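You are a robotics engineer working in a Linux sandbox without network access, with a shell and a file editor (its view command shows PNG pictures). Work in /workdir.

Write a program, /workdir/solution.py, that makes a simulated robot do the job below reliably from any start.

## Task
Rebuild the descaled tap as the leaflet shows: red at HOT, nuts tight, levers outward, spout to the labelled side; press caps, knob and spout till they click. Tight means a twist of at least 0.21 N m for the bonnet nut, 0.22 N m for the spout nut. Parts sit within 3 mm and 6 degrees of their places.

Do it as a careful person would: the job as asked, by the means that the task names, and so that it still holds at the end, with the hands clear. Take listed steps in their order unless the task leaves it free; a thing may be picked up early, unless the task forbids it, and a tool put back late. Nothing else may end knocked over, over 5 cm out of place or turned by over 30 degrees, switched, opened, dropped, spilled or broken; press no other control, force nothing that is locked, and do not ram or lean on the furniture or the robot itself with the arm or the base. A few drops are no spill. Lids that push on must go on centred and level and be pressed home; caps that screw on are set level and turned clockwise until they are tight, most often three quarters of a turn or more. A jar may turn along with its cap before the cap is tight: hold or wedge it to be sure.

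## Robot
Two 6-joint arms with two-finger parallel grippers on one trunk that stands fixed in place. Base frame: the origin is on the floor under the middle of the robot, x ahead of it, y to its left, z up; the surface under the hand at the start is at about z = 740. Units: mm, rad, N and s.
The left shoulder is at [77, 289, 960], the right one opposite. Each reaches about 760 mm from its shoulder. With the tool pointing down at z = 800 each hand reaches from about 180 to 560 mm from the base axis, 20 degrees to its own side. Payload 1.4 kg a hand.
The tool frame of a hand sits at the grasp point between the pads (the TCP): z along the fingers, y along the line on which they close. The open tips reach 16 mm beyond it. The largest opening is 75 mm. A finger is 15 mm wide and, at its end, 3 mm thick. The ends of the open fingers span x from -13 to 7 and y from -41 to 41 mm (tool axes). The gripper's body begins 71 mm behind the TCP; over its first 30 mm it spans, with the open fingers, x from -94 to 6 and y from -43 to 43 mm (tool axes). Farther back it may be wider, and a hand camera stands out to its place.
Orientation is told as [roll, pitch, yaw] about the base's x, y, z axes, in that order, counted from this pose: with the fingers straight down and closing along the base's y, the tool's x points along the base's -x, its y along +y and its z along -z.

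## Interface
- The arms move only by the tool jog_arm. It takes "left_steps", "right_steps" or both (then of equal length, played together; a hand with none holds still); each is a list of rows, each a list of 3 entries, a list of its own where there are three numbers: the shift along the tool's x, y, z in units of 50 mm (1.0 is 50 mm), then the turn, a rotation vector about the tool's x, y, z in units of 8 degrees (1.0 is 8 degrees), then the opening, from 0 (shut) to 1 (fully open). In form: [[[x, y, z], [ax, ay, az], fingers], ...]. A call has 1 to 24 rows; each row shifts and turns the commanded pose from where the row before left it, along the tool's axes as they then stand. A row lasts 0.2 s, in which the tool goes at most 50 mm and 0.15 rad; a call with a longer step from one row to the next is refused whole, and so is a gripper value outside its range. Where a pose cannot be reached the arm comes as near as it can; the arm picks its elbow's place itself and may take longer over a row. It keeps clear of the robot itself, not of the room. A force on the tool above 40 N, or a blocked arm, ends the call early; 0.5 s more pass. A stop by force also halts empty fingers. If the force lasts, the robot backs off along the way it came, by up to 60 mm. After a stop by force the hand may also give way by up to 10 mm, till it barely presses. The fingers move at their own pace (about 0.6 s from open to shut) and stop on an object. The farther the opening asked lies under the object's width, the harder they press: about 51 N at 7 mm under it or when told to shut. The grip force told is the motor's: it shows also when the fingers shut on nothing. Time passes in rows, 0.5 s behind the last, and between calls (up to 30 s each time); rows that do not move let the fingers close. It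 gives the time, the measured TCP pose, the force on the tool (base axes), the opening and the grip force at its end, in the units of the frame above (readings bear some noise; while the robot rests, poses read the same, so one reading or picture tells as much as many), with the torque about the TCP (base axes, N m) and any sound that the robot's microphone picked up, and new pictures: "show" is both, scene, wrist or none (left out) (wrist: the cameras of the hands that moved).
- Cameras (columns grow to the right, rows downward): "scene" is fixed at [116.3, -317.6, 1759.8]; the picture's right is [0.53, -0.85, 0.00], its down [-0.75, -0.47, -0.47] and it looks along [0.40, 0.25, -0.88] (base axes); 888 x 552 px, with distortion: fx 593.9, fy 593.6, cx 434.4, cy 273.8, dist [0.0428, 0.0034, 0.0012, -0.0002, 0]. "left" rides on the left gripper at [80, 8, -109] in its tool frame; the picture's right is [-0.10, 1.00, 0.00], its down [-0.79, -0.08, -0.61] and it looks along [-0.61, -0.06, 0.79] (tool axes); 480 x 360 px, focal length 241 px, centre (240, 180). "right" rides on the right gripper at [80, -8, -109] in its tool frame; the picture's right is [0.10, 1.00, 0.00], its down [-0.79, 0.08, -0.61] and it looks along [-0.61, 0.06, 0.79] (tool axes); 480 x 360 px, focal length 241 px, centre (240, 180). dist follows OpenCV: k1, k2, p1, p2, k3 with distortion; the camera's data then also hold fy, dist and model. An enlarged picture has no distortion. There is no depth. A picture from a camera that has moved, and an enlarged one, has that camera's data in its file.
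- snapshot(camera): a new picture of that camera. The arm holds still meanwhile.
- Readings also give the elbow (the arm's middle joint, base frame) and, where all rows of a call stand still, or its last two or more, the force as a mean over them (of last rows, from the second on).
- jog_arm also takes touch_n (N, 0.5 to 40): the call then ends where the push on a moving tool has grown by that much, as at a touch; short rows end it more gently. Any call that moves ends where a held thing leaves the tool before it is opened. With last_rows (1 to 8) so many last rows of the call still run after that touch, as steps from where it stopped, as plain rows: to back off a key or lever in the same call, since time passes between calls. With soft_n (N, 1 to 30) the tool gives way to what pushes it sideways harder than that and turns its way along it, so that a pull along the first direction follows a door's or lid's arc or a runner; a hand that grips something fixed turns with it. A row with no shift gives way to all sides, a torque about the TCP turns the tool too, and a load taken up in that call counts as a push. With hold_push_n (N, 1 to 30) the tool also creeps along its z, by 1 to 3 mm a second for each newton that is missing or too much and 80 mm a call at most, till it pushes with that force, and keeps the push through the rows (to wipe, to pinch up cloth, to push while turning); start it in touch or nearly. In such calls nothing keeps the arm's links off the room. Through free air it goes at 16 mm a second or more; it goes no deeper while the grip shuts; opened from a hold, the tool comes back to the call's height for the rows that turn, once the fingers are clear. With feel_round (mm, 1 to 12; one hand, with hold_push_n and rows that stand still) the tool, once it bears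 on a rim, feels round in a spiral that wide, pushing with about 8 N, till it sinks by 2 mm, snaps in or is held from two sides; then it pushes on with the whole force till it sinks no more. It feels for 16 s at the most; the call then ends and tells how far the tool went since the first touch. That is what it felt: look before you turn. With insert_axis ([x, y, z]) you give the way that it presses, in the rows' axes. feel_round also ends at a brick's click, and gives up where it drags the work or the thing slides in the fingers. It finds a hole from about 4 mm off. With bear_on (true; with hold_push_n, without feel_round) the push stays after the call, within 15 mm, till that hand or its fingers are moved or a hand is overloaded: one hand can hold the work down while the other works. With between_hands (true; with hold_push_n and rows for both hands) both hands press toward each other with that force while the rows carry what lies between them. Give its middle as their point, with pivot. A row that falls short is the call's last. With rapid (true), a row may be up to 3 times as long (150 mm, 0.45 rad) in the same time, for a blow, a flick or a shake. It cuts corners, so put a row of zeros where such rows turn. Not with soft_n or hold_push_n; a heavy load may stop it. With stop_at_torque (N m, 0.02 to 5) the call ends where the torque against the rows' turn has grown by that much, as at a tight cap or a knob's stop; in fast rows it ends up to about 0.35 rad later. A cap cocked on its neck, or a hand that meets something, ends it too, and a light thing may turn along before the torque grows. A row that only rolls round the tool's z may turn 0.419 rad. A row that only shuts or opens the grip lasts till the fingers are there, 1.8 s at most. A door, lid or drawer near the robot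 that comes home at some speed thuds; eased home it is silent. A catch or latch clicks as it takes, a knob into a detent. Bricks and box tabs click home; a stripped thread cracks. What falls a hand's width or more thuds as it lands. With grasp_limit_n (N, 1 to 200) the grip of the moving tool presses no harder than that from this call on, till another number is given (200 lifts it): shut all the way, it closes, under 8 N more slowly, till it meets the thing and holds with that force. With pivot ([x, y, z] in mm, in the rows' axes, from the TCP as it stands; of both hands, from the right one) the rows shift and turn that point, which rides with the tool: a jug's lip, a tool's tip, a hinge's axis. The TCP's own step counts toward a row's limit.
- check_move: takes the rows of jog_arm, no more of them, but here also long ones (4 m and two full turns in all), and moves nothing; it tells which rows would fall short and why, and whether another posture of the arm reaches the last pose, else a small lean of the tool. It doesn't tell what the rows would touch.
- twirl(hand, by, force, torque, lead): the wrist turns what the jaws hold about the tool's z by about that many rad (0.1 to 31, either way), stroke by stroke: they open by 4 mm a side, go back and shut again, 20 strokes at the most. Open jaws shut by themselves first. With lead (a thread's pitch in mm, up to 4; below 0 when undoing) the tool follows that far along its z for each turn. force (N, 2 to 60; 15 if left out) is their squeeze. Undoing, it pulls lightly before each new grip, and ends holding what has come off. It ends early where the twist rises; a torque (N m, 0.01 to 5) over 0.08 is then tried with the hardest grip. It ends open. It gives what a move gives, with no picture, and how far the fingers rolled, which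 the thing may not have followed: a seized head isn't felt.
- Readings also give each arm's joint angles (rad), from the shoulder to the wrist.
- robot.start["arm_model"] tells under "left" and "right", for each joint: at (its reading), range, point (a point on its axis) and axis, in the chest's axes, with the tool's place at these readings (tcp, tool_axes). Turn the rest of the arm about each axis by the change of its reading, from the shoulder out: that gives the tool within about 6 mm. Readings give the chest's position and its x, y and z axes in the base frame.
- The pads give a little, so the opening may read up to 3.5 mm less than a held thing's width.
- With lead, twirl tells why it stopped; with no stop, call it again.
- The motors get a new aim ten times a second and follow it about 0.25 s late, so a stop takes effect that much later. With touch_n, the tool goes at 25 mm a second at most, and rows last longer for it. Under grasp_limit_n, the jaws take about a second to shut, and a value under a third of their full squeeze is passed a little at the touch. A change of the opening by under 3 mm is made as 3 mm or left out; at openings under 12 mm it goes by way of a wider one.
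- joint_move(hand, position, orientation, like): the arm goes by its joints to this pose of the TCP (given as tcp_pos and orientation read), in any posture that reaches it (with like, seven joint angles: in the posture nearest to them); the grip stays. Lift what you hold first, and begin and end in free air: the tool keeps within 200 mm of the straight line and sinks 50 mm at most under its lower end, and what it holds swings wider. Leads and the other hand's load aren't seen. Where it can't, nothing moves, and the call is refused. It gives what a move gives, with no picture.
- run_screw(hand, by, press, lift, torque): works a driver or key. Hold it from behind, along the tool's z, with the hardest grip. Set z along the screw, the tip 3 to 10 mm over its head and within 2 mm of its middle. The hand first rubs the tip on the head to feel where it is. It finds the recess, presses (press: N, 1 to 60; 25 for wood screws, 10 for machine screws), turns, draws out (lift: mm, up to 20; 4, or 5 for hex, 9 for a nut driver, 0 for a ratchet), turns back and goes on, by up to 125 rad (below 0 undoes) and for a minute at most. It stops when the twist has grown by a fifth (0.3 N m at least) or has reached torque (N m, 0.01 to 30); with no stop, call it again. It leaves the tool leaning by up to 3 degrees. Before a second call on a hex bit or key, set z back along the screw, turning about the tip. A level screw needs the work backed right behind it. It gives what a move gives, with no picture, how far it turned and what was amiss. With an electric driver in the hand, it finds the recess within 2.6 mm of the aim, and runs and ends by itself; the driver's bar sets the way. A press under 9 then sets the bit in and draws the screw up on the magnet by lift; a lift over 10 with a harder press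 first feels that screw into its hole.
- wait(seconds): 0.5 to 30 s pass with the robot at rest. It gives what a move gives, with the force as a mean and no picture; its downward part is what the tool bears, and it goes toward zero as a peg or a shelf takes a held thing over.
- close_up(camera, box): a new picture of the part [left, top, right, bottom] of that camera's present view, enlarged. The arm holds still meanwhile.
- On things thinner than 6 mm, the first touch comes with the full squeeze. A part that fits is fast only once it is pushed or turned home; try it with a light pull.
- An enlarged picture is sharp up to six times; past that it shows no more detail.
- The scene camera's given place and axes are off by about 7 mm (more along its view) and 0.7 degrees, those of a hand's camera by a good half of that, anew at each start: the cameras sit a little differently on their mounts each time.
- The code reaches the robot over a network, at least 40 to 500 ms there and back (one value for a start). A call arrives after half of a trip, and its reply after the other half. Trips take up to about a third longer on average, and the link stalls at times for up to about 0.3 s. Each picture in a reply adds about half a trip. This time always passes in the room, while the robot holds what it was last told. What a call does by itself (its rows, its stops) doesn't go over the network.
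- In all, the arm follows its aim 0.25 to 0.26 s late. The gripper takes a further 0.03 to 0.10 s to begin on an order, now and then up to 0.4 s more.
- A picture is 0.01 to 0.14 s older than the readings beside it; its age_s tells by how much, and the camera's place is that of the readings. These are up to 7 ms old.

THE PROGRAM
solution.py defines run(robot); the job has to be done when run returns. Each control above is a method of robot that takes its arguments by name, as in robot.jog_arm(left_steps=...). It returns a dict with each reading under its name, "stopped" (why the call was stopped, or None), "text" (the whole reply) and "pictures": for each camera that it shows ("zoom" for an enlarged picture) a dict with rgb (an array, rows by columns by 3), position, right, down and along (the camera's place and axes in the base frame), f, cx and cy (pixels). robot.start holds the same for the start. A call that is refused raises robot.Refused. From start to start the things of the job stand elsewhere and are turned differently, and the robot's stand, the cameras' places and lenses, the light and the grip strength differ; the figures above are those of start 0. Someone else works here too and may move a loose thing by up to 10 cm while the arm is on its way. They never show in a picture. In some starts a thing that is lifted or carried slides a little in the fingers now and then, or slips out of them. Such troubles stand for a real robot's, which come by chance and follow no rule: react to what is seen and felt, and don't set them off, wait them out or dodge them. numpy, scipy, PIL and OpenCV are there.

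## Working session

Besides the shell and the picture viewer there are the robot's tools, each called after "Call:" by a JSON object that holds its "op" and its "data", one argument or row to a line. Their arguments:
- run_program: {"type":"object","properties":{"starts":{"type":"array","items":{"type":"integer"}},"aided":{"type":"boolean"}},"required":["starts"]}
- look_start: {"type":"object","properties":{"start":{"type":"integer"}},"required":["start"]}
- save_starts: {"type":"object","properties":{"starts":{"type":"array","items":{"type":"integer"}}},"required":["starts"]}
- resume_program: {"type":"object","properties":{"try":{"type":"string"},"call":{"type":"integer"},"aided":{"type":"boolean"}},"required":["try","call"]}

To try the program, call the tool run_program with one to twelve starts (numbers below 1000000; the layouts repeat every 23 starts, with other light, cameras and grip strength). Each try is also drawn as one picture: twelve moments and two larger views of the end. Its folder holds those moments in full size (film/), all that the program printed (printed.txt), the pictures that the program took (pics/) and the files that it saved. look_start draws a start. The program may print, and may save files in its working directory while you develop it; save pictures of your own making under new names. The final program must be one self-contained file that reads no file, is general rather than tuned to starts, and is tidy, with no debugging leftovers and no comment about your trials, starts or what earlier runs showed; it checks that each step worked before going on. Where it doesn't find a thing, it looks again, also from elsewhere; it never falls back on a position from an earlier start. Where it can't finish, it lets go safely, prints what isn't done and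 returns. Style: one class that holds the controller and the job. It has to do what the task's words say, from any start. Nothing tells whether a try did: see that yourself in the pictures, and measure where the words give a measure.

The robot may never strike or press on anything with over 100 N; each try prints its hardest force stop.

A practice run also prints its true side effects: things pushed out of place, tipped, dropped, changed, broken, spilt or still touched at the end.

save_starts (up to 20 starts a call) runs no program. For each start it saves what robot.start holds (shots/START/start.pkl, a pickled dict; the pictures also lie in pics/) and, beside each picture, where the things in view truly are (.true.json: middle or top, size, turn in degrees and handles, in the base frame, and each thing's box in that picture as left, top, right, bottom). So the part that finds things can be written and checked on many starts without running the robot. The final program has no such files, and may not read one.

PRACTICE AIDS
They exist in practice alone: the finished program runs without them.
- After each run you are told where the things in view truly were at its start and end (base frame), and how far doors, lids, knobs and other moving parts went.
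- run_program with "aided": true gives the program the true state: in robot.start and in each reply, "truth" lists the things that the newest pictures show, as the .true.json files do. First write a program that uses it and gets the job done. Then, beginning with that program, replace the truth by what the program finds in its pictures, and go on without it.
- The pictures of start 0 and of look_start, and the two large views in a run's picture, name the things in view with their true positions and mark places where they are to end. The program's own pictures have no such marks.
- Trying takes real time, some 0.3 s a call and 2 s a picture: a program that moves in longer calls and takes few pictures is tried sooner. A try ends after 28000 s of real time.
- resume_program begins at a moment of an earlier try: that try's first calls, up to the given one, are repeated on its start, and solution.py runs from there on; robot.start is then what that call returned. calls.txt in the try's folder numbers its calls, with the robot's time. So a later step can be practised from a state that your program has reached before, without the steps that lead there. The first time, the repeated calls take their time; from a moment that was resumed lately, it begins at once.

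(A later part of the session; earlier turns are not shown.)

```bash
cd /workdir && cat src/p_survey.py src/r_job.py src/z_run.py
```

```text
    # --------------------------------------------------------------------------------------------------------- finding

    def overlook(self, arm, point, back=100, swing=0.0, tilt=12 * DEG):
        """Takes a hand high over the table, to where its camera looks down on a point."""
        offset = (point - arm.points[0]) * [1, 1, 0]
        yaw = bearing(offset) + swing
        position = point - min(back, norm(offset) - 250) * np.array([np.cos(yaw), np.sin(yaw), 0])
        arm.opening = 75
        self.travel(arm, self.raised(arm, frame([*position[:2], TABLE + OVERHEAD + 60 * (tilt - 12 * DEG)], leaning(tilt, yaw)), 0))

    def find_fixture(self, arm, name, solids, turns):
        """Looks for a large thing all over the work area, then checks it close up.  Returns it as a body, or None."""
        view, others, leads = self.look(arm), self.grippers() + self.bodies()[:1], []
        level, grid = [9, 9, 0.01, 1e-4, 1e-4, 0.05], shifts(both_ways(AHEAD, 130, 4), both_ways(LEFT, 80, 4))
        for y in range(-300, 301, 150):
            body = Record(name=name, pose=frame([520, y, TABLE]), solids=solids)
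            body.pose = search([view], body, grid, turns, 2, others)[1]
            share = refine([view], body, np.zeros(3), level, others)
            whole = len(outline(view, [body], others)) / len(outline(view, [body], margin=-9999))
            if not self.tap or norm(body.pose[:2, 3] - self.tap.pose[:2, 3]) > 170:
                leads.append((share * min(1.0, whole / 0.6), body))
        for _, body in best_first(leads)[:2]:
            view = self.look(arm, body.pose[:3, 3] + 30 * UP, 280)
            refine([view], body, np.zeros(3), level, others)
            share = refine([view], Record(**vars(body)), np.zeros(3), [9, 9, 9, 0.02, 0.02, 0.02], others)
            print('    fixture', np.array([f[0] for f in leads]), body.pose[:3, 3], round(bearing(body.pose[:3, 0]) / DEG, 1), '%.2f' % share)  # DEV
            if share > 0.58:
                return body
        return None

    def find_tap(self):
        for arm in self.arms:
            self.park(arm)
        for arm in None, self.right, self.left:
            if arm:
                self.overlook(arm, np.array([520.0, 0, TABLE]), 200)
            self.tap = self.find_fixture(arm, 'tap', tap_solids(), both_ways(UP, 25 * DEG, 3 * DEG))
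            if arm:
                self.park(arm)
            if self.tap:
                return
        raise Setback('the tap cannot be found')

    def sight_tap(self, arm):
        """Calibrates an arm by one more picture of the tap.  Returns the view, or None."""
        view = self.look(arm)
        if not arm.fingers_seen:
            arm.fingers_seen = self.locate_fingers(arm, [view])
            view.pose = self.camera(arm)
        information = self.locate_camera(view, len(arm.sightings) < 2)
        if information is None:
            return None
        self.calibrate(arm, view, information)
        return view

    def calibrate_from_above(self, arm):
        """Also reads which side is HOT, from the colours of the labels."""
        self.park(self.other(arm))
        for back, swing in (190, 0), (130, 25), (230, -20), (150, -10), (210, 15):
            if len(arm.sightings) < 3:
                self.overlook(arm, self.tap.pose[:3, 3], back, swing * DEG)
                view = self.sight_tap(arm)
                for side in (1, -1) if view else ():
                    label = segment([-58, side * 58, 11.5], [-58, side * 94, 11.5])[:, :3]
                    self.hot_side += side * warmth(view, apply(self.tap.pose, np.vstack([label, label + 10 * UP])))
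        if len(arm.sightings) < 2 or not arm.fingers_seen:
            raise Setback(f'the {arm.name} hand cannot make out the tap')

    def calibrate_close_by(self, arm):
        self.stand_by(self.other(arm))
        centre, obstacles = self.tap.pose[:3, 3], self.obstacles()
        for tilt, swing, back, height in (10, 20, 90, 130), (20, -20, 70, 120), (30, 0, 50, 110), (15, 15, 130, 100):
            yaw = bearing(centre - arm.points[0]) + swing * DEG
            back = max(back, norm((centre - arm.points[0])[:2]) - 450 - 2 * tilt)
            pose = frame(centre + [-back * np.cos(yaw), -back * np.sin(yaw), height], leaning(tilt * DEG, yaw))
            if self.solve(arm, pose) is not None and self.gap(pose, obstacles, 0, 75) > TRAVEL_GAP:
                self.travel(arm, pose)
                self.sight_tap(arm)

    def scan(self, view, name, places, grid=level_grid(22.5, 1.5), rest=(0, 0)):
        """Where a kind of part may rest in a view, near any of the places.  Returns (quality, colour, pose) for each."""
        kind, solids, others = KINDS[name], SHAPES[name], self.grippers() + self.bodies()[:2]
        racked, lying, found = name in RACKED and not rest[0], rest[0] % 180, []
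        middle, span = self.extent(Record(solids=solids))
        headings = np.arange(0, 2 * np.pi, 14 / span) if lying else [0]
        poses = [resting(-bool(lying) * middle[2] * turn(yaw * UP)[:, 0], yaw, *rest) for yaw in headings]
        leads = []
        for place in places[in_picture(view, project(view, places + 38 * racked * UP), -10)]:
            bodies = [Record(pose=shifted(pose, place), solids=solids[:1]) for pose in poses]
            leads += best_first(search([view], body, grid, UNTURNED, 2, others[3:] * racked) for body in bodies)[:4 // len(places) or 1]
        for score, pose in best_first(leads)[:4]:
            if score < 0.18:
                break
            body = Record(pose=pose, solids=solids)
            if kind.period and not lying:
                body.pose = search([view], body, level_grid(3, 1.5), both_ways(UP, kind.period / 2, 6 * DEG), 2, others)[1]
            lean = 0.02 if name == 'rod' and racked else 0.003
            share = refine([view], body, middle * bool(lying), [5, 5, 2, lean, lean, 0.1 if kind.period or lying else 1e-4], others)
            edges = outline(view, [body], others)
            if len(edges) < max(20, 0.75 * len(outline(view, [body], others[3:] * racked, -9999))):
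                continue
            quality = share + rate(view, edges, np.eye(4)[None], 1)[0]
            if name == 'cartridge':
                red = warmth(view, apply(body.pose, np.outer(np.arange(24, 33), UP))) > 0.3
                found.append((quality, 'red' if red else 'blue', body.pose))
                continue
            seen = tint(view, body, others)
            for colour in ('red', 'blue') if name == 'cap' else (None,):
                found.append((quality - max(0.0, norm(seen - TINTS.get((name, colour), seen)) - 0.35), colour, body.pose))
        return found

    def is_free(self, name, pose):
        """Whether a part at a pose would leave room for what is known to stand on the table."""
        racked = name in RACKED and not tipping(pose)
        taken = np.vstack([skin(body) for body in self.bodies() if not (racked and body is self.rack)])
        points = skin(Record(pose=pose, solids=SHAPES[name][:1]))
        return np.mean(cKDTree(taken[taken[:, 2] < TABLE + 55, :2]).query(points[:, :2])[0] < 5) < 0.4

    def adopt(self, candidates):
        """Gives the lost parts the best of the (quality, colour, pose, name) that rest on a free place."""
        for quality, colour, pose, name in best_first(candidates):
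            lost = [part for part in self.parts if (part.name, part.colour, part.state) == (name, colour, 'lost')]
            if quality > 1.2 and lost and self.is_free(name, pose):
                lost[0].pose, lost[0].state = pose, 'loose'
                print('    found', name, colour or '', apply(pose, SHAPES[name][0].high[2] / 2 * UP).round(1), tipping(pose), round(bearing(pose[:3, 0] + pose[:3, 2]) / DEG), '%.2f' % quality)  # DEV

    def inspect(self, arm, candidates, rests):
        """Takes a closer look at the best candidates, to tell how they lie.  Returns what is found there."""
        found, places = [], []
        for quality, _, pose, name in best_first(candidates):
            middle, span = self.extent(Record(solids=SHAPES[name][:1]))
            place = np.r_[apply(pose, middle)[:2], TABLE]
            if quality > 1.0 and len(places) < 3 and all(norm(place - other) > 15 for other in places) and self.is_free(name, pose):
                places.append(place)
                view = self.look(arm, apply(pose, middle), 2 * span if name == 'lever' else span + 40)
                OUT.setdefault('insp', []).append((self.robot.n, name, place, slim(view), self.robot.log[-1]['reply'].get('truth'), [self.tool(a) for a in self.arms]))  # DEV
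                found += [(*entry, name) for rest in rests[name] for entry in self.scan(view, name, place[None], level_grid(12, 0.75), rest)]
        return found

    def lost_names(self, among):
        return sorted({part.name for part in self.parts if part.state == 'lost' and part.name in among})

    def nearer_arm(self, point):
        """The arm that is to look at a point, with the other one out of its way."""
        arm = self.left if point[1] > -40 else self.right
        self.park(self.other(arm))
        return arm

    def survey_rack(self, swing):
        for y in 200, -200:
            if not self.rack:
                point = np.array([550.0, y, TABLE])
                arm = self.nearer_arm(point)
                self.overlook(arm, point, 190, swing, 36 * DEG)
                self.rack = self.find_fixture(arm, 'rack', rack_solids(), both_ways(UP, 90 * DEG, 4 * DEG))
        if not self.rack:
            return
        arm = self.nearer_arm(self.rack.pose[:3, 3])
        self.overlook(arm, self.rack.pose[:3, 3], 200, swing, 40 * DEG)
        views = [self.look(arm, apply(self.rack.pose, point), span)
                 for point, span in (((0, 0, 80), 330), ((0, 55, 50), 170), ((0, -55, 50), 170))]
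        self.match(views, self.rack, level_grid(9, 1.5), UNTURNED, [4, 4, 1.5, 0.002, 0.002, 0.02], self.grippers())
        grid = shifts(both_ways(self.rack.pose[:3, 0], 4.5, 1.5), both_ways(self.rack.pose[:3, 1], 15, 1.5))
        self.adopt([(*entry, name) for view in views for name in self.lost_names(RACKED) if name != 'spout' for entry in
                    self.scan(view, name, apply(self.rack.pose, both_ways(LEFT, 90, 30) + RACKED[name] * UP), grid)])
        if 'spout' in self.lost_names(RACKED):
            self.survey_spout(arm, views[0])

    def survey_spout(self, arm, view):
        """The spout stands somewhere along the rack, and sags a little toward its outlet."""
        spout = self.parts[-1]
        spout.pose, others = self.rack.pose @ frame(RACKED['spout'] * UP, turn(2 * DEG * LEFT)), self.surroundings(spout)
        grid = shifts(both_ways(self.rack.pose[:3, 0], 1.5, 1.5), both_ways(self.rack.pose[:3, 1], 95, 1))
        spout.pose = search([view], spout, grid, both_ways(UP, np.pi, 3 * DEG), 1.5, others)[1]
        views = [self.look(arm, *sight) for sight in self.sights(spout)]
        share = self.match(views[:1], spout, level_grid(14, 0.6), UNTURNED, [2, 2, 0.3, 1e-4, 1e-4, 1e-4], others)
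        print('    spout', apply(inverse(self.rack.pose), spout.pose[:3, 3]), round(share, 2))  # DEV
        if share > 0.6 and self.find_bow(views, spout, others) > 0.3:
            spout.pose = frame(spout.pose[:3, 3], turn(bearing(spout.pose[:3, 0]) * UP) @ turn(2 * DEG * LEFT))
            spout.state = 'loose'

    def survey_table(self, swing, near, fallen):
        """Looks over the table tile by tile for the lost parts; outward from a place, if one is given."""
        rests = {name: [(0, 0)] * (name not in RACKED) + list(FALLEN.get(name, {}).items()) * fallen for name in KINDS}
        rests = {name: ways for name, ways in rests.items() if ways}
        tiles = [np.array([x, y, TABLE]) for row, y in enumerate(range(310, -501, -135))
                 for x in (395, 525, 655)[::(-1) ** row]]
        if near is not None:
            tiles = [np.array([*near[:2], TABLE])] + sorted(tiles, key=lambda tile: norm(tile - near))
        candidates = []
        for tile in tiles:
            if not self.lost_names(rests):
                return
            arm = self.nearer_arm(tile)
            self.overlook(arm, tile, 100, swing)
            view, places = self.look(arm, tile, 200), level_grid(90, 45)[:, :3, 3] + tile
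            OUT.setdefault('tiles', []).append((self.robot.n, tile, slim(view), self.lost_names(rests), self.robot.log[-1]['reply'].get('truth'), [self.tool(a) for a in self.arms]))  # DEV
            found = [(*entry, name) for name in self.lost_names(rests) for rest in rests[name]
                     for entry in self.scan(view, name, places, rest=rest)]
            candidates += self.inspect(arm, found, rests) if fallen else found
            if near is not None:
                self.adopt([candidate for candidate in candidates if candidate[0] > 1.45])
        self.adopt(candidates)

    def find_lost(self, near=None):
        for swing in 0, 0.4, -0.4:
            if self.lost_names(RACKED):
                self.survey_rack(swing)
            self.survey_table(swing, near, near is not None or swing < 0)

    # ------------------------------------------------------------------------------------------------------------ the job

    def prepare(self):
        self.find_tap()
        for arm in self.right, self.left:
            self.calibrate_from_above(arm)
        self.hot_side = 1 if self.hot_side >= 0 else -1
        self.find_lost()
        for arm in self.left, self.right:
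            self.calibrate_close_by(arm)
        save(self, 'cal')  # DEV

    def seat(self, name, post):
        side = post * self.hot_side
        place = [GUIDE if name in ('rod', 'knob') else 0, side * SIDE_POST, KINDS[name].seat]
        return self.tap.pose @ frame(place, turn((np.pi if name == 'spout' else side * np.pi / 2) * UP))

    def choose(self, name, colour, seat):
        """Of the loose parts of a kind, the one that is easiest to take to a seat."""
        parts = [part for part in self.parts if (part.name, part.colour) == (name, colour)]
        if not any(part.state == 'loose' for part in parts):
            self.find_lost()
        parts = [part for part in parts if part.state == 'loose']
        if not parts:
            raise Setback('it cannot be found')
        seating = self.grips(parts[0], seat, True)
        part = min(parts, key=lambda part: (np.inf if tipping(part.pose) else self.best_carry(self.grips(part, part.pose), seating)[0],
                                            part.pose[0, 3]))
        part.seat = seat
        return part

    def best_grip(self, part, pose):
        """The arm and the tool's pose that are best for working on a part on its post."""
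        grips = self.grips(part, pose, True)
        if not grips:
            raise Setback('no grip reaches it')
        return min(grips.values(), key=lambda grip: grip[0])[1:]

    def fetch(self, part):
        """Gets a part into a hand with a grip that suits its seat, by way of stops on the table if need be."""
        for _ in range(6):
            if part.state == 'lost':
                raise Setback('it cannot be found')
            if part.state == 'loose':
                taking, route = self.plan(part)
                if not route:
                    self.drag(part)
                    continue
                print('##', part.name, route[0].name, 'relay' if route[2] is not None else '', 'tipped', tipping(part.pose), part.tried[-1], 'yaw', round(bearing(taking[:3, 1]) / DEG - 90), round(bearing(route[1][:3, 1]) / DEG - 90), 'call', self.robot.n)  # DEV
                self.grasp(route[0], part, taking)
                part.route, part.on_post, part.jammed = route, False, False
                self.lift(route[0])
            arm, leaving, stop = part.route
            if stop is None:
                return
            self.put_down(arm, stop, leaving)
            part.tried = []
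        raise Setback('no grip reaches it')

    def regrasp(self, part):
        """Takes hold of a part again that stands on its post."""
        arm, grip = self.best_grip(part, part.pose)
        slack = wrap(bearing(grip[:3, 1]) - bearing(part.pose[:3, 0]), STROKE) if part.name == 'bonnet nut' else 0
        self.grasp(arm, part, spin(-(slack % STROKE), part.pose[:3, 3]) @ grip)
        part.route, part.jammed = (arm, grip, None), False
        self.stand_by(self.other(arm))

    def mount(self, part):
        """Takes a part on from wherever it is to its seat."""
        seat, nut = part.seat, 'nut' in part.name
        if part.on_post and (part.name == 'spout' or not (nut or part.jammed)):
            return self.see_home(part.route[0], part)
        if part.on_post and (self.clicked or self.height(part) < (3.5 if nut else 1.8)):
            self.regrasp(part)
        else:
            self.fetch(part)
        arm, grip, _ = part.route
        if not part.on_post:
            try:
                self.insert(arm, grip)
            finally:
                part.seat = seat
        if nut:
            if self.height(part) > 12:
                self.lower(arm, 7)
            if self.sight_held(arm, 7) > 3.5:
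                self.dip(arm, self.height(part) - 3)
                self.sight_held(arm, 7)
            self.screw(arm, grip)
        else:
            if part.name not in SOFT and not self.clicked:
                self.bring_home(arm)
            self.let_go(arm, part.pose)
        save(self, 'h%d' % self.robot.n)  # DEV
        self.see_home(arm, part)

    def set_aside(self, arm):
        """Stands the held part on a free spot."""
        part = arm.held
        part.pose = self.tool(arm) @ part.grip
        spot = self.free_spots(part)[0][0]
        self.put_down(arm, resting(spot), shifted(self.tool(arm), spot - part.pose[:3, 3]))

    def recover(self, part, afresh):
        """After a setback: gets the hands clear, and finds out where the part is.  Afresh, it is not kept in the hand."""
        for arm in self.arms:
            arm.in_step = False
            if arm.held and not self.is_gripping(arm, arm.held):
                part.pose, part.solids, part.state, arm.held = self.tool(arm) @ part.grip, SHAPES[part.name], 'lost', None
            if arm.held and part.on_post:
                self.let_go(arm, self.tool(arm) @ part.grip)
            elif arm.post is None:
                if not arm.held:
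                    self.set_fingers(arm, max(arm.width, part.kind.opening))
                clear = shifted(self.tool(arm), 40 * UP if arm.held else self.way_out(part, self.tool(arm)))
                self.move(arm, self.raised(arm, clear, 0), 6)
            if arm.held and afresh and part.name not in RACKED:
                self.set_aside(arm)
        last = part.pose[:3, 3]
        if part.state != 'held' and part.route and norm((last - part.seat[:3, 3])[:2]) < 30:
            for arm in sorted(self.arms, key=lambda arm: arm.post is not None):
                self.stand_by(arm)
            part.pose = part.seat
            part.on_post = self.sight_placed(self.right, part, 60, 0.62 if part.state == 'loose' else 0.75) or \
                part.name == 'washer' and self.sight_washer(self.right, part)
            part.state = 'loose' if part.on_post else 'lost'
        if part.state == 'lost':
            part.on_post, part.pose, part.tried = False, frame(last), []
            self.find_lost(last)

    def fit(self, name, colour, post):
        """Does one step of the leaflet."""
        part, self.clicked = None, False
        if name == 'spout':
            self.parts[-1].state = 'lost'
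        for attempt in range(ATTEMPTS):
            try:
                if part:
                    self.recover(part, attempt % 2 == 0)
                if not part or not (part.state == 'held' or part.on_post):
                    part = self.choose(name, colour, self.seat(name, post))
                self.mount(part)
            except Setback as setback:
                print(f'{name}: {setback}')
                save(self, 'f%d' % self.robot.n)  # DEV
                continue
            part.state = 'fitted'
            if name not in (*HANDLES, 'rod', 'spout'):
                part.pose = part.seat
            return
        raise Setback(f'the {name} could not be fitted')

    def withdraw(self, arm):
        """Leaves what a hand still holds on its post or on the table, and takes the hand away."""
        arm.in_step, part = False, arm.held
        if part and (part.on_post or not self.is_gripping(arm, part)):
            self.let_go(arm, self.tool(arm) @ part.grip)
        elif part:
            self.set_aside(arm)
        elif arm.post is None:
            self.set_fingers(arm, min(arm.width + 16, 75))
        self.park(arm)

    def run(self):
        steps, askew = list(STEPS), []
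        try:
            self.prepare()
            while steps:
                self.fit(*steps[0])
                steps.pop(0)
                askew = self.straighten()
                save(self, str(len(STEPS) - len(steps) - 1))  # DEV
        except Setback as setback:
            print(f'Stopped: {setback}.')
        for arm in sorted(self.arms, key=lambda arm: arm.post is not None):
            try:
                self.withdraw(arm)
            except Setback as setback:
                print(f'The {arm.name} hand could not be taken away: {setback}.')
        undone = [f'fit the {colour} {name}' if colour else f'fit a {name}' for name, colour, _ in steps]
        undone += [f'straighten a {name}' for name in askew]
        print('Not done: ' + ', '.join(undone) + '.' if undone else 'The tap is rebuilt.')


def run(robot):
    TapBuilder(robot).run()
```

```bash
cd /workdir && sed -n 1,250p src/q_handle.py
```

```text
    # ------------------------------------------------------------------------------------------------------- measuring

    @staticmethod
    def extent(body):
        """The middle of a body, in its own frame, and the span that shows all of it."""
        points = skin(Record(pose=np.eye(4), solids=body.solids))
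        return (points.min(0) + points.max(0)) / 2, norm(np.ptp(points, axis=0)) + 22

    @staticmethod
    def height(part):
        return part.pose[2, 3] - part.seat[2, 3]

    @staticmethod
    def turned(part):
        return wrap(bearing(part.pose[:3, 0]) - bearing(part.seat[:3, 0]))

    def match(self, views, part, grid, turns, spread, others):
        """Finds a part in the views among the shifts and turns, and fits it.  Returns the matched share.  The spout is
        placed by its foot alone."""
        body = Record(pose=part.pose, solids=part.solids[:1] if part.name == 'spout' else part.solids)
        middle = self.extent(body)[0]
        blur = max(1.5, 0.4 * pixels_per_mm(views[0], apply(body.pose, middle)))
        body.pose = search(views, body, grid, turns, blur, others)[1]
        share = refine(views, body, middle, spread, others)
        part.pose = body.pose
        self.note('match', views, [part], others, share)  # DEV
        return share

    @staticmethod
    def find_bow(views, spout, others):
        """Swings the spout's pose round its riser to where its bow shows.  Returns how well it does."""
        for reach, step, blur in (180, 2.5, 3), (3, 0.5, 1.5):
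            bow = Record(pose=spout.pose, solids=spout.solids[2:])
            grid = shifts(both_ways(UP, 4, 0.8), both_ways(spout.pose[:3, 0], 1.6, 0.8))
            score, swung = search(views, bow, grid, both_ways(spout.pose[:3, 2], reach * DEG, step * DEG), blur, others)
            spout.pose = frame(spout.pose[:3, 3], swung[:3, :3])
        print('    bow', round(score, 2), round(bearing(spout.pose[:3, 0]) / DEG, 1))  # DEV
        return score

    def surroundings(self, part):
        """What may hide a standing part.  The rack is taken as a little lower, lest it seem to hide what stands on it."""
        return self.grippers() + [Record(pose=shifted(body.pose, -5 * UP), solids=body.solids) if body is self.rack else body
                                  for body in self.bodies(part)]

    def sight_loose(self, arm, part, reach):
        """Measures a part at rest with a hand's camera.  Returns whether it is within reach mm of where it was."""
        before, (middle, span), grid = part.pose, self.extent(part), level_grid(reach, 0.8)
        period = 2 * np.pi if tipping(before) % 180 else part.kind.period
        turns = both_ways(UP, min(period / 2, reach * DEG), 4 * DEG)
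        lean = 0.02 if (part.name == 'rod' or part.on_post) and not tipping(before) else 0.001
        spread = [5, 5, 0.2 * reach, lean, lean, 0.1 if period else 1e-4]
        if part.name == 'rod':
            middle, span = part.kind.hold, 70
        elif part.name == 'spout':
            middle, span, turns, spread = STUB * UP, 50, UNTURNED, [0.3, 0.3, 0.3, 1e-4, 1e-4, 1e-4]
            grid = shifts(both_ways(self.tool(arm)[:3, 1], reach, 0.4), both_ways(UP, reach / 2, 0.4))
        view = self.look(arm, apply(before, middle), span + 2 * reach)
        if self.match([view], part, grid, turns, spread, self.surroundings(part)) > 0.55:
            return True
        part.pose = before
        return False

    def register(self, view, at):
        """Corrects the pose of an enlarged view by what is fast on the tap so far.  It tries shifts across the view
        first and, if these match poorly, also small turns and shifts along it."""
        fixed, others = self.landmarks()
        edges, (right, down, along) = outline(view, fixed, others), view.pose[:3, :3].T
        if len(edges) < 30:
            return
        grid, blur = shifts(both_ways(right, 8, 0.4), both_ways(down, 8, 0.4)), max(1.5, 0.3 * pixels_per_mm(view, at))
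        steps = [np.r_[4 * a * along, 0.02 * (b * right + c * down)] for a, b, c in product((0, -1, 1), repeat=3)]
        fits = []
        for starts in steps[:1], steps[1:]:
            motions = np.vstack([grid @ motion(step, at) for step in starts]).reshape(len(starts), -1, 4, 4)
            scores = np.array([rate(view, edges[::len(edges) // 250 + 1], each, blur) for each in motions])
            for best in np.argsort(-scores.max(1))[:3]:
                fits.append(align([(view, edges)], at, [3, 3, 3, 0.01, 0.01, 0.01], (4, 3, 2, 1.5),
                                  motions[best, scores[best].argmax()]))
            if fits[0][2] > 0.76:
                break
        moved, _, share = max(fits, key=lambda fit: fit[2])
        view.pose = inverse(moved) @ view.pose
        self.note('register', [view], fixed, others, share)  # DEV

    def locate_tool(self, arm, at, span):
        """Notes where a tool truly is, by what its camera shows of the tap round a point.  Returns that view."""
        view = self.look(arm, at, span)
        self.register(view, at)
        arm.seen = view.pose @ inverse(arm.mount)
        return view

    @staticmethod
    def sights(part):
        return [(apply(part.pose, [x, 0, z]), span) for x, z, span in part.kind.sights]

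    def look_from_both(self, arm, part):
        """Views of a part at the tap from both hands, and what may hide it in them."""
        views, (first, *rest) = [], self.sights(part)
        for eye in arm, self.other(arm):
            views.append(self.locate_tool(eye, *first))
            for sight in rest:
                views.append(self.look(eye, *sight))
                views[-1].pose = views[-2].pose
        return views, [Record(pose=eye.seen, solids=fingers(eye.width)) for eye in self.arms] + self.bodies(part)

    def sight_held(self, arm, reach):
        """Measures, from both hands, where the held part is over the tap.  Returns how high it is over its seat."""
        part, tool = arm.held, self.tool(arm)
        self.check_grip(arm)
        part.pose = tool @ part.grip
        views, others = self.look_from_both(arm, part)
        spread, fits = [2, 2, 2, 0.02, 0.02, 0.05 if part.kind.period else 1e-4], []
        yaws = both_ways(UP, 2 * reach * DEG * (part.name == 'lever'), 3 * DEG)
        for reach, turns in (reach, yaws), (12, both_ways(tool[:3, 1], 24 * DEG, 6 * DEG)):
            part.pose = arm.seen @ part.grip
            grid = shifts(*(both_ways(axis, limit, max(0.5, limit / 16)) for axis, limit in zip(tool[:3, :3].T, (reach, 2, reach))))
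            fits.append((self.match(views, part, grid, turns, spread, others) - 0.05 * len(fits), part.pose))
            if fits[0][0] > 0.72:
                break
        share, pose = max(fits, key=lambda fit: fit[0])
        print('    held', 'cam', difference(tool, arm.seen)[:3], 'grip change', difference(arm.seen @ part.grip, pose) * [1, 1, 1, 57, 57, 57], np.array([f[0] for f in fits]))  # DEV
        if share >= 0.45:
            part.grip = inverse(arm.seen) @ pose
        part.pose = arm.seen @ part.grip
        if share < 0.45:
            raise Setback('it cannot be seen in the hand')
        return self.height(part)

    def sight_placed(self, arm, part, reach, least=0.62):
        """Measures, from both hands, a part that is on its post.  Returns whether it was seen there."""
        views, others = self.look_from_both(arm, part)
        spread, fits = [1, 1, 2, 0.06, 0.06, 0.05 if part.kind.period else 1e-4], [(least, part.pose)]
        heights = np.unique(np.maximum(self.height(part) + both_ways(1, reach, 5), 0))
        guesses = [part.pose] + [shifted(part.seat, height * UP) for height in heights]
        if part.name == 'lever':
            guesses = [part.seat @ DROOP, part.seat, part.pose]
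        elif part.name == 'spout':
            guesses, spread = guesses[1:], [0.3, 0.3, 2, 0.005, 0.005, 1e-4]
        for part.pose in guesses:
            turns = TIPPED * (1 if len(fits) == 1 else 1.5)
            grid = shifts(both_ways(UP, 3, 0.5))
            if part.name == 'lever':
                turns = both_ways(UP, 90 * DEG, 2 * DEG)
            elif part.name == 'bonnet nut':
                turns = both_ways(UP, 30 * DEG, 5 * DEG)
            elif part.name == 'rod':
                turns = np.vstack([0.2 * TIPPED, 0.4 * TIPPED[1:]])
            elif part.name == 'spout':
                turns = UNTURNED
            elif part.name == 'knob':
                turns, grid = UNTURNED, shifts(*(both_ways(axis, 6, 0.6) for axis in np.eye(3)))
            fits.append((self.match(views, part, grid, turns, spread, others), part.pose))
            if fits[-1][0] > 0.85:
                break
        share, part.pose = max(fits, key=lambda fit: fit[0])
        print('    placed', difference(part.seat, part.pose) * [1, 1, 1, 57, 57, 57], np.array([f[0] for f in fits[1:]]))  # DEV
        return share > fits[0][0] and (part.name != 'spout' or self.find_bow(views, part, others) > 0.3)

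    def sight_washer(self, arm, part):
        """Looks down into a post.  Returns whether grey rubber shows at its bottom, with bare brass above."""
        at = self.over_seat(part, 75)[:3, 3]
        yaw = bearing(at - arm.points[0])
        self.travel(arm, self.raised(arm, frame(at - 10 * unit((at - arm.points[0]) * [1, 1, 0]) + 125 * UP, leaning(20 * DEG, yaw)), 0))
        view = self.locate_tool(arm, at, 60)

        def warmth_of(*circles):
            points = apply(part.seat, np.vstack([circle(r, z)[:, :3] for r, z in circles]))
            return warmth(view, points[~hidden(points, view.pose[:3, 3], [self.tap])])

        rim, wall, bottom = warmth_of((11.3, 24.1)), warmth_of((8.6, 15), (8.6, 18)), warmth_of((5.5, 10), (6.5, 10))
        print('    washer', rim, wall, bottom, view.pose[:3, 3] - at)  # DEV
        self.note('bore', [view], [Record(pose=part.seat, solids=part.solids)], [self.tap], bottom)  # DEV
        return bottom < 0.35 * rim < wall

    def tip_height(self, arm):
        """How high the fingertips are, as the hand's camera sees it."""
        self.locate_tool(arm, apply(self.tool(arm), FINGERTIP) - 10 * UP, 100)
        return apply(arm.seen, FINGERTIP)[2]

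    def sight_heading(self, arm, spout):
        """How far the spout, held by the foot of its bow, is turned counterclockwise from its place."""
        view, across = self.locate_tool(arm, *self.sights(spout)[-1]), spout.seat[:3, 1]
        aside = (apply(arm.seen, FINGERTIP) - spout.seat[:3, 3]) @ across
        foot = spout.seat[:3, 3] + aside * across + self.height(spout) * UP
        bow = Record(pose=frame(foot, turn((bearing(arm.seen[:3, 1]) + np.pi / 2) * UP)), solids=spout.solids[2:])
        score, spout.pose = search([view], bow, shifts(both_ways(UP, 3, 1)), both_ways(UP, 12 * DEG, 0.5 * DEG), 1.5,
                                   [Record(pose=arm.seen, solids=fingers(arm.width))])
        spout.pose = frame(foot, (spout.pose if score > 0.25 else bow.pose)[:3, :3])
        print('    heading', round(score, 2), round(aside, 1), round(self.turned(spout) / DEG, 1))  # DEV
        return self.turned(spout)

    # -------------------------------------------------------------------------------------------------------- handling

    def other(self, arm):
        return self.left if arm is self.right else self.right

    @staticmethod
    def way_out(part, tool):
        """The shift by which open fingers leave a part: upward, but not through the spout's bow."""
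        return -65 * tool[:3, 2] if part.name == 'spout' else 40 * UP

    @staticmethod
    def is_gripping(arm, part):
        return max(SOFT.get(part.name, part.width) - 6, 1.5) < arm.width < part.width + 9

    def check_grip(self, arm):
        if not self.is_gripping(arm, arm.held):
            raise Setback('it has slipped')

    def grasp(self, arm, part, grip):
        """Shuts the fingers on a part with the tool at grip, following the part to where it is seen."""
        relative, out, jaws = inverse(part.pose) @ grip, self.way_out(part, grip), self.jaws(part, part.pose, grip)
        self.make_room(arm, grip[:3, 3])
        arm.in_step, arm.opening, part.width = False, jaws.opening, jaws.width
        self.travel(arm, shifted(grip, out))
        for distance, reach in (1, 16), (0.35, 5), (0.07, 3):
            if distance < 1:
                self.expect(self.move(arm, shifted(part.pose @ relative, distance * out), 6))
            if not self.sight_loose(arm, part, reach):
                part.state = 'lost'
                raise Setback('it is not where it was')
            print('    take', distance, part.pose[:3, 3], difference(part.pose @ relative, self.tool(arm)) * [1, 1, 1, 57, 57, 57])  # DEV
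        self.settle(arm, part.pose @ relative, FINGERTIP, (1.0, 1.0, 0.7), 10)
        print('    settled', difference(part.pose @ relative, self.tool(arm)) * [1, 1, 1, 57, 57, 57])  # DEV
        self.set_fingers(arm, SOFT.get(part.name, 0), grasp_limit_n=part.kind.squeeze)
        print('    width', arm.width, arm.grip)  # DEV
        if not self.is_gripping(arm, part):
            raise Setback('the fingers missed it')
        if part.name in SOFT:
            part.solids = [squashed(SHAPES[part.name][0], (arm.width + 0.6) / part.kind.width)]
            part.pose = part.pose @ spin(bearing(self.tool(arm)[:3, 1] @ part.pose[:3, :3]) - np.pi / 2)
        part.grip = inverse(self.tool(arm)) @ part.pose
        part.grip[1, 3] -= apply(part.grip, jaws.hold)[1]
        part.sag = WEIGHTS.get(part.name, 0) * self.jacobian(arm, part.pose[:3, 3])[2] / STIFFNESS
        part.state, arm.held = 'held', part

    def lift(self, arm, height=40):
        self.expect(self.move(arm, self.raised(arm, shifted(self.tool(arm), height * UP), 0), 6))

    def carrying(self, arm, pose, grip):
        """The tool's pose that brings the held part to a pose; a round part is turned to suit the planned grip."""
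        tool = pose @ inverse(arm.held.grip)
        return tool if arm.held.kind.keyed else spin(bearing(grip[:3, 1]) - bearing(tool[:3, 1]), pose[:3, 3]) @ tool

    def let_go(self, arm, pose):
        """Leaves the held part at a pose.  Rubber is let spring back between the fingers."""
        part = arm.held
        if part.name in SOFT:
            for opening in np.arange(arm.opening + 3.1, part.kind.width + 4, 3.1):
```

```bash
cd /workdir && sed -n 251,480p src/q_handle.py; cat src/q_screw.py src/q_swing.py
```

```text
                self.set_fingers(arm, opening)
        else:
            self.ease(arm)
        self.set_fingers(arm, part.width + SPARE)
        part.pose, part.solids, part.state, arm.held = pose, SHAPES[part.name], 'loose', None
        self.expect(self.move(arm, self.raised(arm, shifted(self.tool(arm), self.way_out(part, self.tool(arm))), 0), 7))

    def put_down(self, arm, stop, grip):
        """Sets the held part on the table, with the tool turned as in the planned grip."""
        part = arm.held
        points = np.vstack([skin(Record(pose=grip @ part.grip, solids=part.solids)), apply(grip, TIP_CORNERS) - 1.5 * UP])
        tool = shifted(grip, (TABLE - points[:, 2].min()) * UP)
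        self.make_room(arm, stop[:3, 3])
        self.travel(arm, shifted(tool, 25 * UP))
        self.expect(self.move(arm, shifted(tool, 4 * UP), 6))
        aim = self.loaded(arm, self.lines(arm, [shifted(tool, -UP)], 10)[-1], 0.5, stop[:3, 3])
        self.expect(self.send(arm, [(arm.aim + aim) / 2, aim, aim, aim]))
        pose = self.tool(arm) @ part.grip
        yaw = bearing(pose[:3, 2] if tipping(stop) else pose[:3, 0])
        self.let_go(arm, resting(np.r_[pose[:2, 3], stop[2, 3]], yaw, tipping(stop)))

    def drag(self, part):
        """Draws a part that no grip reaches toward the nearer arm, with the fingertips on its top."""
        points, obstacles = skin(Record(pose=part.pose, solids=part.solids[:1])), self.obstacles(part)
        top = np.r_[points[:, :2].mean(0), points[:, 2].max()]
        arm = min(self.arms, key=lambda arm: norm(top - arm.points[0]))
        heading, tree, options = bearing(top - arm.points[0]), cKDTree(obstacles[:, :2]), []
        for tilt, swing, aside in product((20, 32, 44, 50), (0, -20, 20), range(-60, 61, 20)):
            pose = frame(top, leaning(tilt * DEG, heading + swing * DEG)) @ frame(-FINGERTIP)
            pulls = np.outer(np.linspace(0, -65, 6), turn((heading + aside * DEG) * UP)[:, 0])
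            if self.solve(arm, shifted(pose, 8 * UP)) is not None and self.gap(pose, obstacles, 0, 0) > 1:
                room = min(tree.query((top + pulls[1:])[:, :2])[0].min(), 35)
                options.append((abs(aside) / 10 + abs(swing) / 10 + tilt / 20 - room, pose, pulls))
        if not options:
            raise Setback('no grip reaches it')
        _, pose, pulls = min(options, key=lambda option: option[0])
        relative, arm.opening = inverse(part.pose) @ pose, 0
        self.make_room(arm, top)
        self.travel(arm, self.raised(arm, shifted(pose, 35 * UP), 0))
        if self.sight_loose(arm, part, 16):
            pose = part.pose @ relative
            self.expect(self.move(arm, self.raised(arm, shifted(pose, 6 * UP), 0), 5))
            path = self.lines(arm, [shifted(pose, pull + 0.1 * pulls[1]) for pull in pulls], 5)
            aims = [self.led(arm, q, q - before) - 5 * self.jacobian(arm, top, q)[2] / STIFFNESS
                    for before, q in zip([arm.q, *path], path)]
            self.send(arm, aims + aims[-1:])
            self.ease(arm)
            self.lift(arm)
        part.state = 'lost'
        self.find_lost(top + pulls[-1])

    # --------------------------------------------------------------------------------------------------------- fitting

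    @staticmethod
    def over_seat(part, height):
        """A part's pose over its seat, with its bottom at a height over the table."""
        return shifted(part.seat, (height - part.kind.seat) * UP)

    def line_up(self, arm, gate):
        """Brings the held part to just over a gate, so that a dip of the shoulder takes it straight in.  Once it is on
        its post, that may keep it from getting there."""
        part = arm.held
        for attempt in range(3 if part.on_post else 12):
            dip = self.jacobian(arm, part.pose[:3, 3])[:3, SHOULDER]
            height = part.pose[2, 3] - TABLE - gate
            near = 1 < height < HOVER + 3
            goal = shifted(self.over_seat(part, gate), ((height if near else HOVER) + 1) * dip / dip[2] - UP)
            step = difference(part.pose, self.carrying(arm, goal, self.tool(arm)) @ part.grip)
            print('    line_up', gate, 'h %.1f' % height, step * [1, 1, 1, 57, 57, 57])  # DEV
            askew = norm(step[3:]) > (2 + 0.2 * attempt) * DEG
            if near and not askew and norm(step[:2]) < part.kind.play + 0.07 * attempt:
                return
            point = (self.tool(arm) @ part.grip)[:3, 3]
            if askew or norm(step[:2]) > 4 or step[2] < -5 or height < 1.5:
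                tool = motion(step, point) @ self.tool(arm)
                self.expect(self.follow(arm, self.lines(arm, [shifted(tool, max(8, -step[2]) * UP), shifted(tool, UP)], 4)))
            else:
                tool = shifted(self.tool(arm), 0.85 * step[:3])
            self.settle(arm, tool, part.grip[:3, 3], (0.4, 0.4, 2.0), 5)
            self.sight_held(arm, 3)
        if not part.on_post:
            raise Setback('it does not line up')

    def aim_at_rod(self, arm, knob):
        """The rod has play in its guide, so the knob goes to where the rod is seen."""
        rod = next(part for part in self.parts if part.name == 'rod')
        if not self.sight_placed(arm, rod, 0):
            raise Setback('the rod cannot be seen')
        knob.seat = frame([*apply(rod.pose, 90 * UP)[:2], knob.seat[2, 3]])

    def insert(self, arm, grip):
        """Takes the held part through its gates."""
        part, self.clicked = arm.held, False
        self.travel(arm, self.carrying(arm, self.over_seat(part, part.kind.gates[0] + 14), grip))
        self.stand_by(self.other(arm))
        self.sight_held(arm, 8)
        for gate in part.kind.gates:
            depth = min(part.kind.entry, gate - part.kind.seat)
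            for attempt in range(5):
                if part.name == 'knob':
                    self.aim_at_rod(arm, part)
                self.line_up(arm, gate)
                self.dip(arm, part.pose[2, 3] - TABLE - gate + depth)
                if part.name in SOFT:
                    break
                self.sight_held(arm, 7)
                print('    gate', gate, 'at %.1f' % (part.pose[2, 3] - TABLE - gate), difference(part.seat, part.pose) * [1, 1, 0, 57, 57, 0])  # DEV
                if part.pose[2, 3] - TABLE < gate - min(2, 0.4 * depth) or self.clicked:
                    break
                self.lift(arm, 12)
                self.sight_held(arm, 5)
            else:
                raise Setback('it does not go on')
            part.on_post = True

    def lower(self, arm, height):
        """Lets the held part slide down its post till it is at a height over its seat."""
        part = arm.held
        self.expect(self.move(arm, shifted(self.tool(arm), part.seat[:3, 3] + height * UP - part.pose[:3, 3]), 4))
        part.pose = shifted(part.pose, (height - self.height(part)) * UP)

    def approach(self, arm, part, pose, out):
        """Takes the tool to a pose near a part on the tap, from a shift away, correcting it by what its camera sees."""
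        self.stand_by(self.other(arm))
        self.travel(arm, self.raised(arm, shifted(pose, out), 0))
        for share in 0.4, 0, 0:
            self.locate_tool(arm, *self.sights(part)[-1])
            goal = self.tool(arm) @ inverse(arm.seen) @ shifted(pose, share * out)
            print('    approach', share, difference(self.tool(arm), goal) * [1, 1, 1, 57, 57, 57])  # DEV
            if norm((goal - self.tool(arm))[:3, 3]) > 6:
                self.expect(self.move(arm, goal, 6))
            else:
                self.settle(arm, goal, FINGERTIP, (0.6, 0.6, 2.0), 6, 0.5 * DEG)

    def press_spout(self, part):
        """Takes the spout by the foot of its bow, from above, swings it into line, and presses it home.  It cannot be
        turned once it has clicked."""
        arm, point = self.right, apply(part.seat, (STUB + RISER + self.height(part)) * UP)
        pose = frame(point + 7 * part.seat[:3, 0], leaning(22 * DEG, bearing(-part.seat[:3, 0]))) @ frame(-FINGERTIP)
        arm.opening = 60
        self.approach(arm, part, spin(np.clip(self.turned(part), -STROKE / 2, STROKE / 2), point) @ pose, 70 * UP)
        try:
            self.set_fingers(arm, 0, grasp_limit_n=part.kind.squeeze)
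            print('    width', arm.width, difference(pose, self.tool(arm)) * [1, 1, 1, 57, 57, 57])  # DEV
            if not self.is_gripping(arm, part):
                raise Setback('the fingers missed it')
            for attempt in range(6):
                if self.clicked or abs(self.sight_heading(arm, part)) < (0.7 + 0.15 * attempt) * DEG:
                    break
                self.twist(arm, self.tool(arm), point, 0, self.turned(part), 0)
            self.bear_down(arm, point, lambda: self.clicked, PUSHES[-2], True)
        finally:
            self.ease(arm)
            self.set_fingers(arm, 60)
            self.move(arm, self.raised(arm, shifted(self.tool(arm), 70 * UP), 0), 7)
        self.stand_by(arm)

    def bring_home(self, arm):
        """Presses the held part, which is on its post, into its seat.  The spout is only lowered: it is not in line yet."""
        part, clicking = arm.held, arm.held.name in CLICKING

        def home():
            return self.clicked or self.sight_held(arm, 7) < 0.8 and not clicking

        if self.height(part) > 9 and part.name not in PUSHED:
            self.lower(arm, 4 if clicking else 1)
        if part.name != 'spout':
            self.bear_down(arm, part.pose[:3, 3], home, PUSHES[-2] if part.name in PUSHED else 11, clicking)

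    def push_home(self, arm, part, limit):
        """Presses a part that stands on its post down with the fingertips.  A seal that sits askew would wedge, so it is
        only pressed on its high side, till it is level."""
        (opening, top), low_side = PUSHED[part.name], unit(part.pose[:3, 2] * [1, 1, 0])
        askew = part.name == 'seal' and lean_of(part.pose) > ASKEW

        def spot():
            return apply(part.pose, top * UP + askew * 11 * unit(part.pose[2, :3] * [1, 1, 0]))

        def home():
            if askew:
                return not self.sight_placed(arm, part, 0) or part.pose[:3, 2] @ low_side < 3 * DEG
            part.pose = shifted(part.seat, min(self.height(part), self.tip_height(arm) - part.seat[2, 3] - top) * UP)
            print('      tip at %.1f' % self.height(part))  # DEV
            return self.clicked or self.height(part) < 0.3 and part.name not in CLICKING

        arm.opening, point = 0 if askew else opening, spot()
        turned = (leaning(tilt, bearing(point - arm.points[0])) for tilt in part.kind.tilts)
        poses = [frame(point + 10 * UP, rotation) @ frame(-FINGERTIP) for rotation in turned]
        strains = [self.strain(arm, [pose, shifted(pose, -25 * UP)], np.zeros((1, 3)), part.kind) for pose in poses]
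        over = poses[np.argmin(np.maximum(strains, 1))]
        self.travel(arm, shifted(over, 15 * UP))
        self.expect(self.move(arm, over, 5))
        for attempt in range(7):
            if not self.sight_placed(arm, part, 0):
                return
            ahead, dip = 0 if askew else self.height(part) / 4, self.jacobian(arm, point)[:3, SHOULDER]
            step = spot() - apply(arm.seen, FINGERTIP) - ahead * UP
            aside = step - step[2] * dip / dip[2]
            print('    aim', aside, step[2])  # DEV
            if norm(aside) < 0.7 + 0.15 * attempt or attempt == 6:
                break
            self.settle(arm, shifted(self.tool(arm), 0.8 * aside), FINGERTIP, (0.4, 0.4, 2.0), 5)
        self.dip(arm, -step[2] - ahead - 1)
        self.bear_down(arm, point, home, limit, part.name in CLICKING)
        self.ease(arm)
        self.lift(arm, 25)

    def see_home(self, arm, part):
        """Checks that a part which was let go of is in its seat, and presses it home if it is not.  A part that is down and
        has had two pushes of full force without a sound must have clicked unheard."""
        for attempt in range(8):
            if part.name == 'washer' and self.sight_washer(arm, part):
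                return
            if not self.sight_placed(arm, part, 15):
                self.stand_by(arm)
                if not self.sight_placed(arm, part, 60):
                    part.state = 'lost'
                    raise Setback('it is not on its post')
            down = self.height(part) < 1.8 and lean_of(part.pose) < (8 if part.name == 'lever' else 5) * DEG
            if down and (self.clicked or attempt >= 2 or part.name not in CLICKING):
                return
            if part.name == 'spout':
                self.press_spout(part)
            elif part.name in PUSHED:
                self.push_home(arm, part, 8 + 3 * attempt if lean_of(part.pose) > ASKEW else PUSHES[-1])
            else:
                break
        part.jammed = True
        raise Setback('it does not go home')

    # -------------------------------------------------------------------------------------------------------- screwing

    def arc(self, arm, pose, axis, start, end):
        """Joint readings that take the tool clockwise round an axis, between two angles from a pose."""
        path = [arm.q]
        for angle in np.linspace(start, end, int(abs(end - start) / (4 * DEG)) + 2):
            path.append(self.solve(arm, spin(-angle, axis) @ pose, path[-1]))
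            if path[-1] is None:
                raise Setback('a pose is out of reach')
        return path[1:]

    def twist(self, arm, pose, axis, start, end, force=2, **options):
        """Turns what is held between two angles, bearing lightly on it.  Returns whether the torque stopped it."""
        path = self.arc(arm, pose, axis, start, end)
        aims = [self.led(arm, q, q - before) - force * self.jacobian(arm, axis, q)[2] / STIFFNESS
                for before, q in zip(path, path[1:])]
        stopped = self.send(arm, aims + aims[-1:], **options)
        print('    twist %.0f %.0f' % (start / DEG, end / DEG), arm.torque[2], arm.width, stopped or '')  # DEV
        if stopped and 'torque' not in stopped:
            self.expect(stopped)
        return bool(stopped)

    def screw(self, arm, grip):
        """Turns the held nut, stroke by stroke, till it is tight.  Strokes start at the heading of the planned grip."""
        part = arm.held
        axis, idle, heights = (self.tool(arm) @ part.grip)[:3, 3], [], [self.height(part)]
        angle = min(wrap(bearing(grip[:3, 1]) - bearing(self.tool(arm)[:3, 1])), STROKE - 5 * DEG)
        pose = spin(angle, axis) @ self.tool(arm)
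        for stroke in range(1, 61):
            stopped = self.twist(arm, pose, axis, angle, STROKE, stop_at_torque=0.25)
            if stopped:
                angle = wrap(bearing(pose[:3, 1]) - bearing(self.tool(arm)[:3, 1]))
            else:
                angle = STROKE
                idle.append(arm.torque[2])
            friction = np.median(idle[:5]) if idle else 0.15
            while arm.torque[2] - friction < TIGHT and angle < STROKE:
                self.twist(arm, pose, axis, angle, angle + 3 * DEG)
                angle += 3 * DEG
            tight = arm.torque[2] - friction >= TIGHT and self.is_gripping(arm, part)
            self.ease(arm)
            self.set_fingers(arm, part.kind.opening + 2)
            part.state, arm.held = 'loose', None
            if tight:
                return self.lift(arm)
            self.expect(self.follow(arm, self.arc(arm, shifted(pose, -2 * UP), axis, angle, 0)[::2] + self.arc(arm, shifted(pose, -2 * UP), axis, 0, 0)[:1]))
            if stroke % 4 == 1 and self.sight_placed(arm, part, 0):
                heights.append(self.height(part))
                pose, axis = shifted(pose, (heights[-1] - heights[-2]) * UP), axis + (heights[-1] - heights[-2]) * UP
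                if len(heights) > 5 and heights[-1] > max(heights[-4] - 0.5, 1.0):
                    raise Setback('it does not take the thread')
            self.set_fingers(arm, 0, grasp_limit_n=part.kind.squeeze)
            angle = 0
        raise Setback('it does not get tight')

    # --------------------------------------------------------------------------------------------------- straightening

    @staticmethod
    def offset(part):
        """The level shift that takes a part's handle to its place."""
        point = HANDLES[part.name][0]
        return (apply(part.seat, point) - apply(part.pose, point)) * [1, 1, 0]

    def pinch(self, part):
        """How to nudge a part's handle toward its place by shutting the fingers: the arm, the tool's pose, the opening."""
        point, width, _ = HANDLES[part.name]
        now, step = apply(part.pose, point), self.offset(part)
        across = step if part.name == 'knob' else part.pose[:3, 1]
        step = unit(across) * np.clip(step @ unit(across), -18, 18)
        jaws = Record(width=width, opening=width + 2 * norm(step) + (8 if part.name == 'knob' else 14))
        obstacles = self.obstacles(part)
        obstacles = obstacles[np.linalg.norm(obstacles[:, :2] - now[:2], axis=1) > 10]
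        options = []
        for arm in self.arms:
            if (now[1] - self.tap.pose[1, 3]) * arm.side > -60:
                for aside in -105, -90, -75, 75, 90, 105:
                    yaw = bearing(across) + aside * DEG
                    swing = wrap(yaw - bearing(now - arm.points[0]))
                    for tilt in np.arange(8, 57, 8) * DEG if abs(swing) < 2 else ():
                        pose = frame(now + step, leaning(tilt, yaw)) @ frame(-FINGERTIP)
                        cost = self.strain(arm, [pose, shifted(pose, 40 * UP)], obstacles, jaws)
                        options.append((cost + swing ** 2 + (abs(aside) != 90) + (tilt / (30 * DEG) - 1) ** 2, arm, pose))
        cost, arm, pose = min(options, key=lambda option: option[0], default=(np.inf, None, None))
        if cost == np.inf:
            raise Setback('no grip reaches it')
        return arm, pose, jaws.opening

    def nudge(self, part):
        """Shuts the fingers lightly round a part's handle, centred on where it is to go, and holds the hand there."""
        arm, pose, opening = self.pinch(part)
        arm.opening = opening
        try:
            self.approach(arm, part, pose, 40 * UP)
            q, before = arm.q, self.tool(arm)
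            self.set_fingers(arm, 0, grasp_limit_n=15)
            for _ in range(6):
                print('    nudged', arm.width, apply(inverse(before) @ self.tool(arm), FINGERTIP) - FINGERTIP, arm.force)  # DEV
                if abs(apply(inverse(before) @ self.tool(arm), FINGERTIP)[1]) < 0.6:
                    break
                self.expect(self.send(arm, [arm.aim + share * (q - arm.q) for share in (0.5, 1, 1)]))
        finally:
            self.ease(arm)
            self.set_fingers(arm, opening)
            self.move(arm, self.raised(arm, shifted(self.tool(arm), 40 * UP), 0), 7)

    def straighten(self):
        """Sees to it that the levers point outward and the knob stands over its guide, as far as they are on.
        Returns the names of those that do not."""
        askew = []
        for part in self.parts:
            if part.state != 'fitted' or part.name not in HANDLES:
                continue
            for attempt in range(ATTEMPTS + 1):
                try:
                    for arm in self.arms:
                        self.stand_by(arm)
                    seen = self.sight_placed(self.right, part, 0)
                    print('    straight?', part.name, seen, self.offset(part))  # DEV
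                    if seen and norm(self.offset(part)) < HANDLES[part.name][2] * (1 + attempt / 20):
                        break
                    if seen and attempt < ATTEMPTS:
                        self.nudge(part)
                except Setback as setback:
                    print(f'{part.name}: {setback}')
            else:
                askew.append(part.name)
        return askew
```

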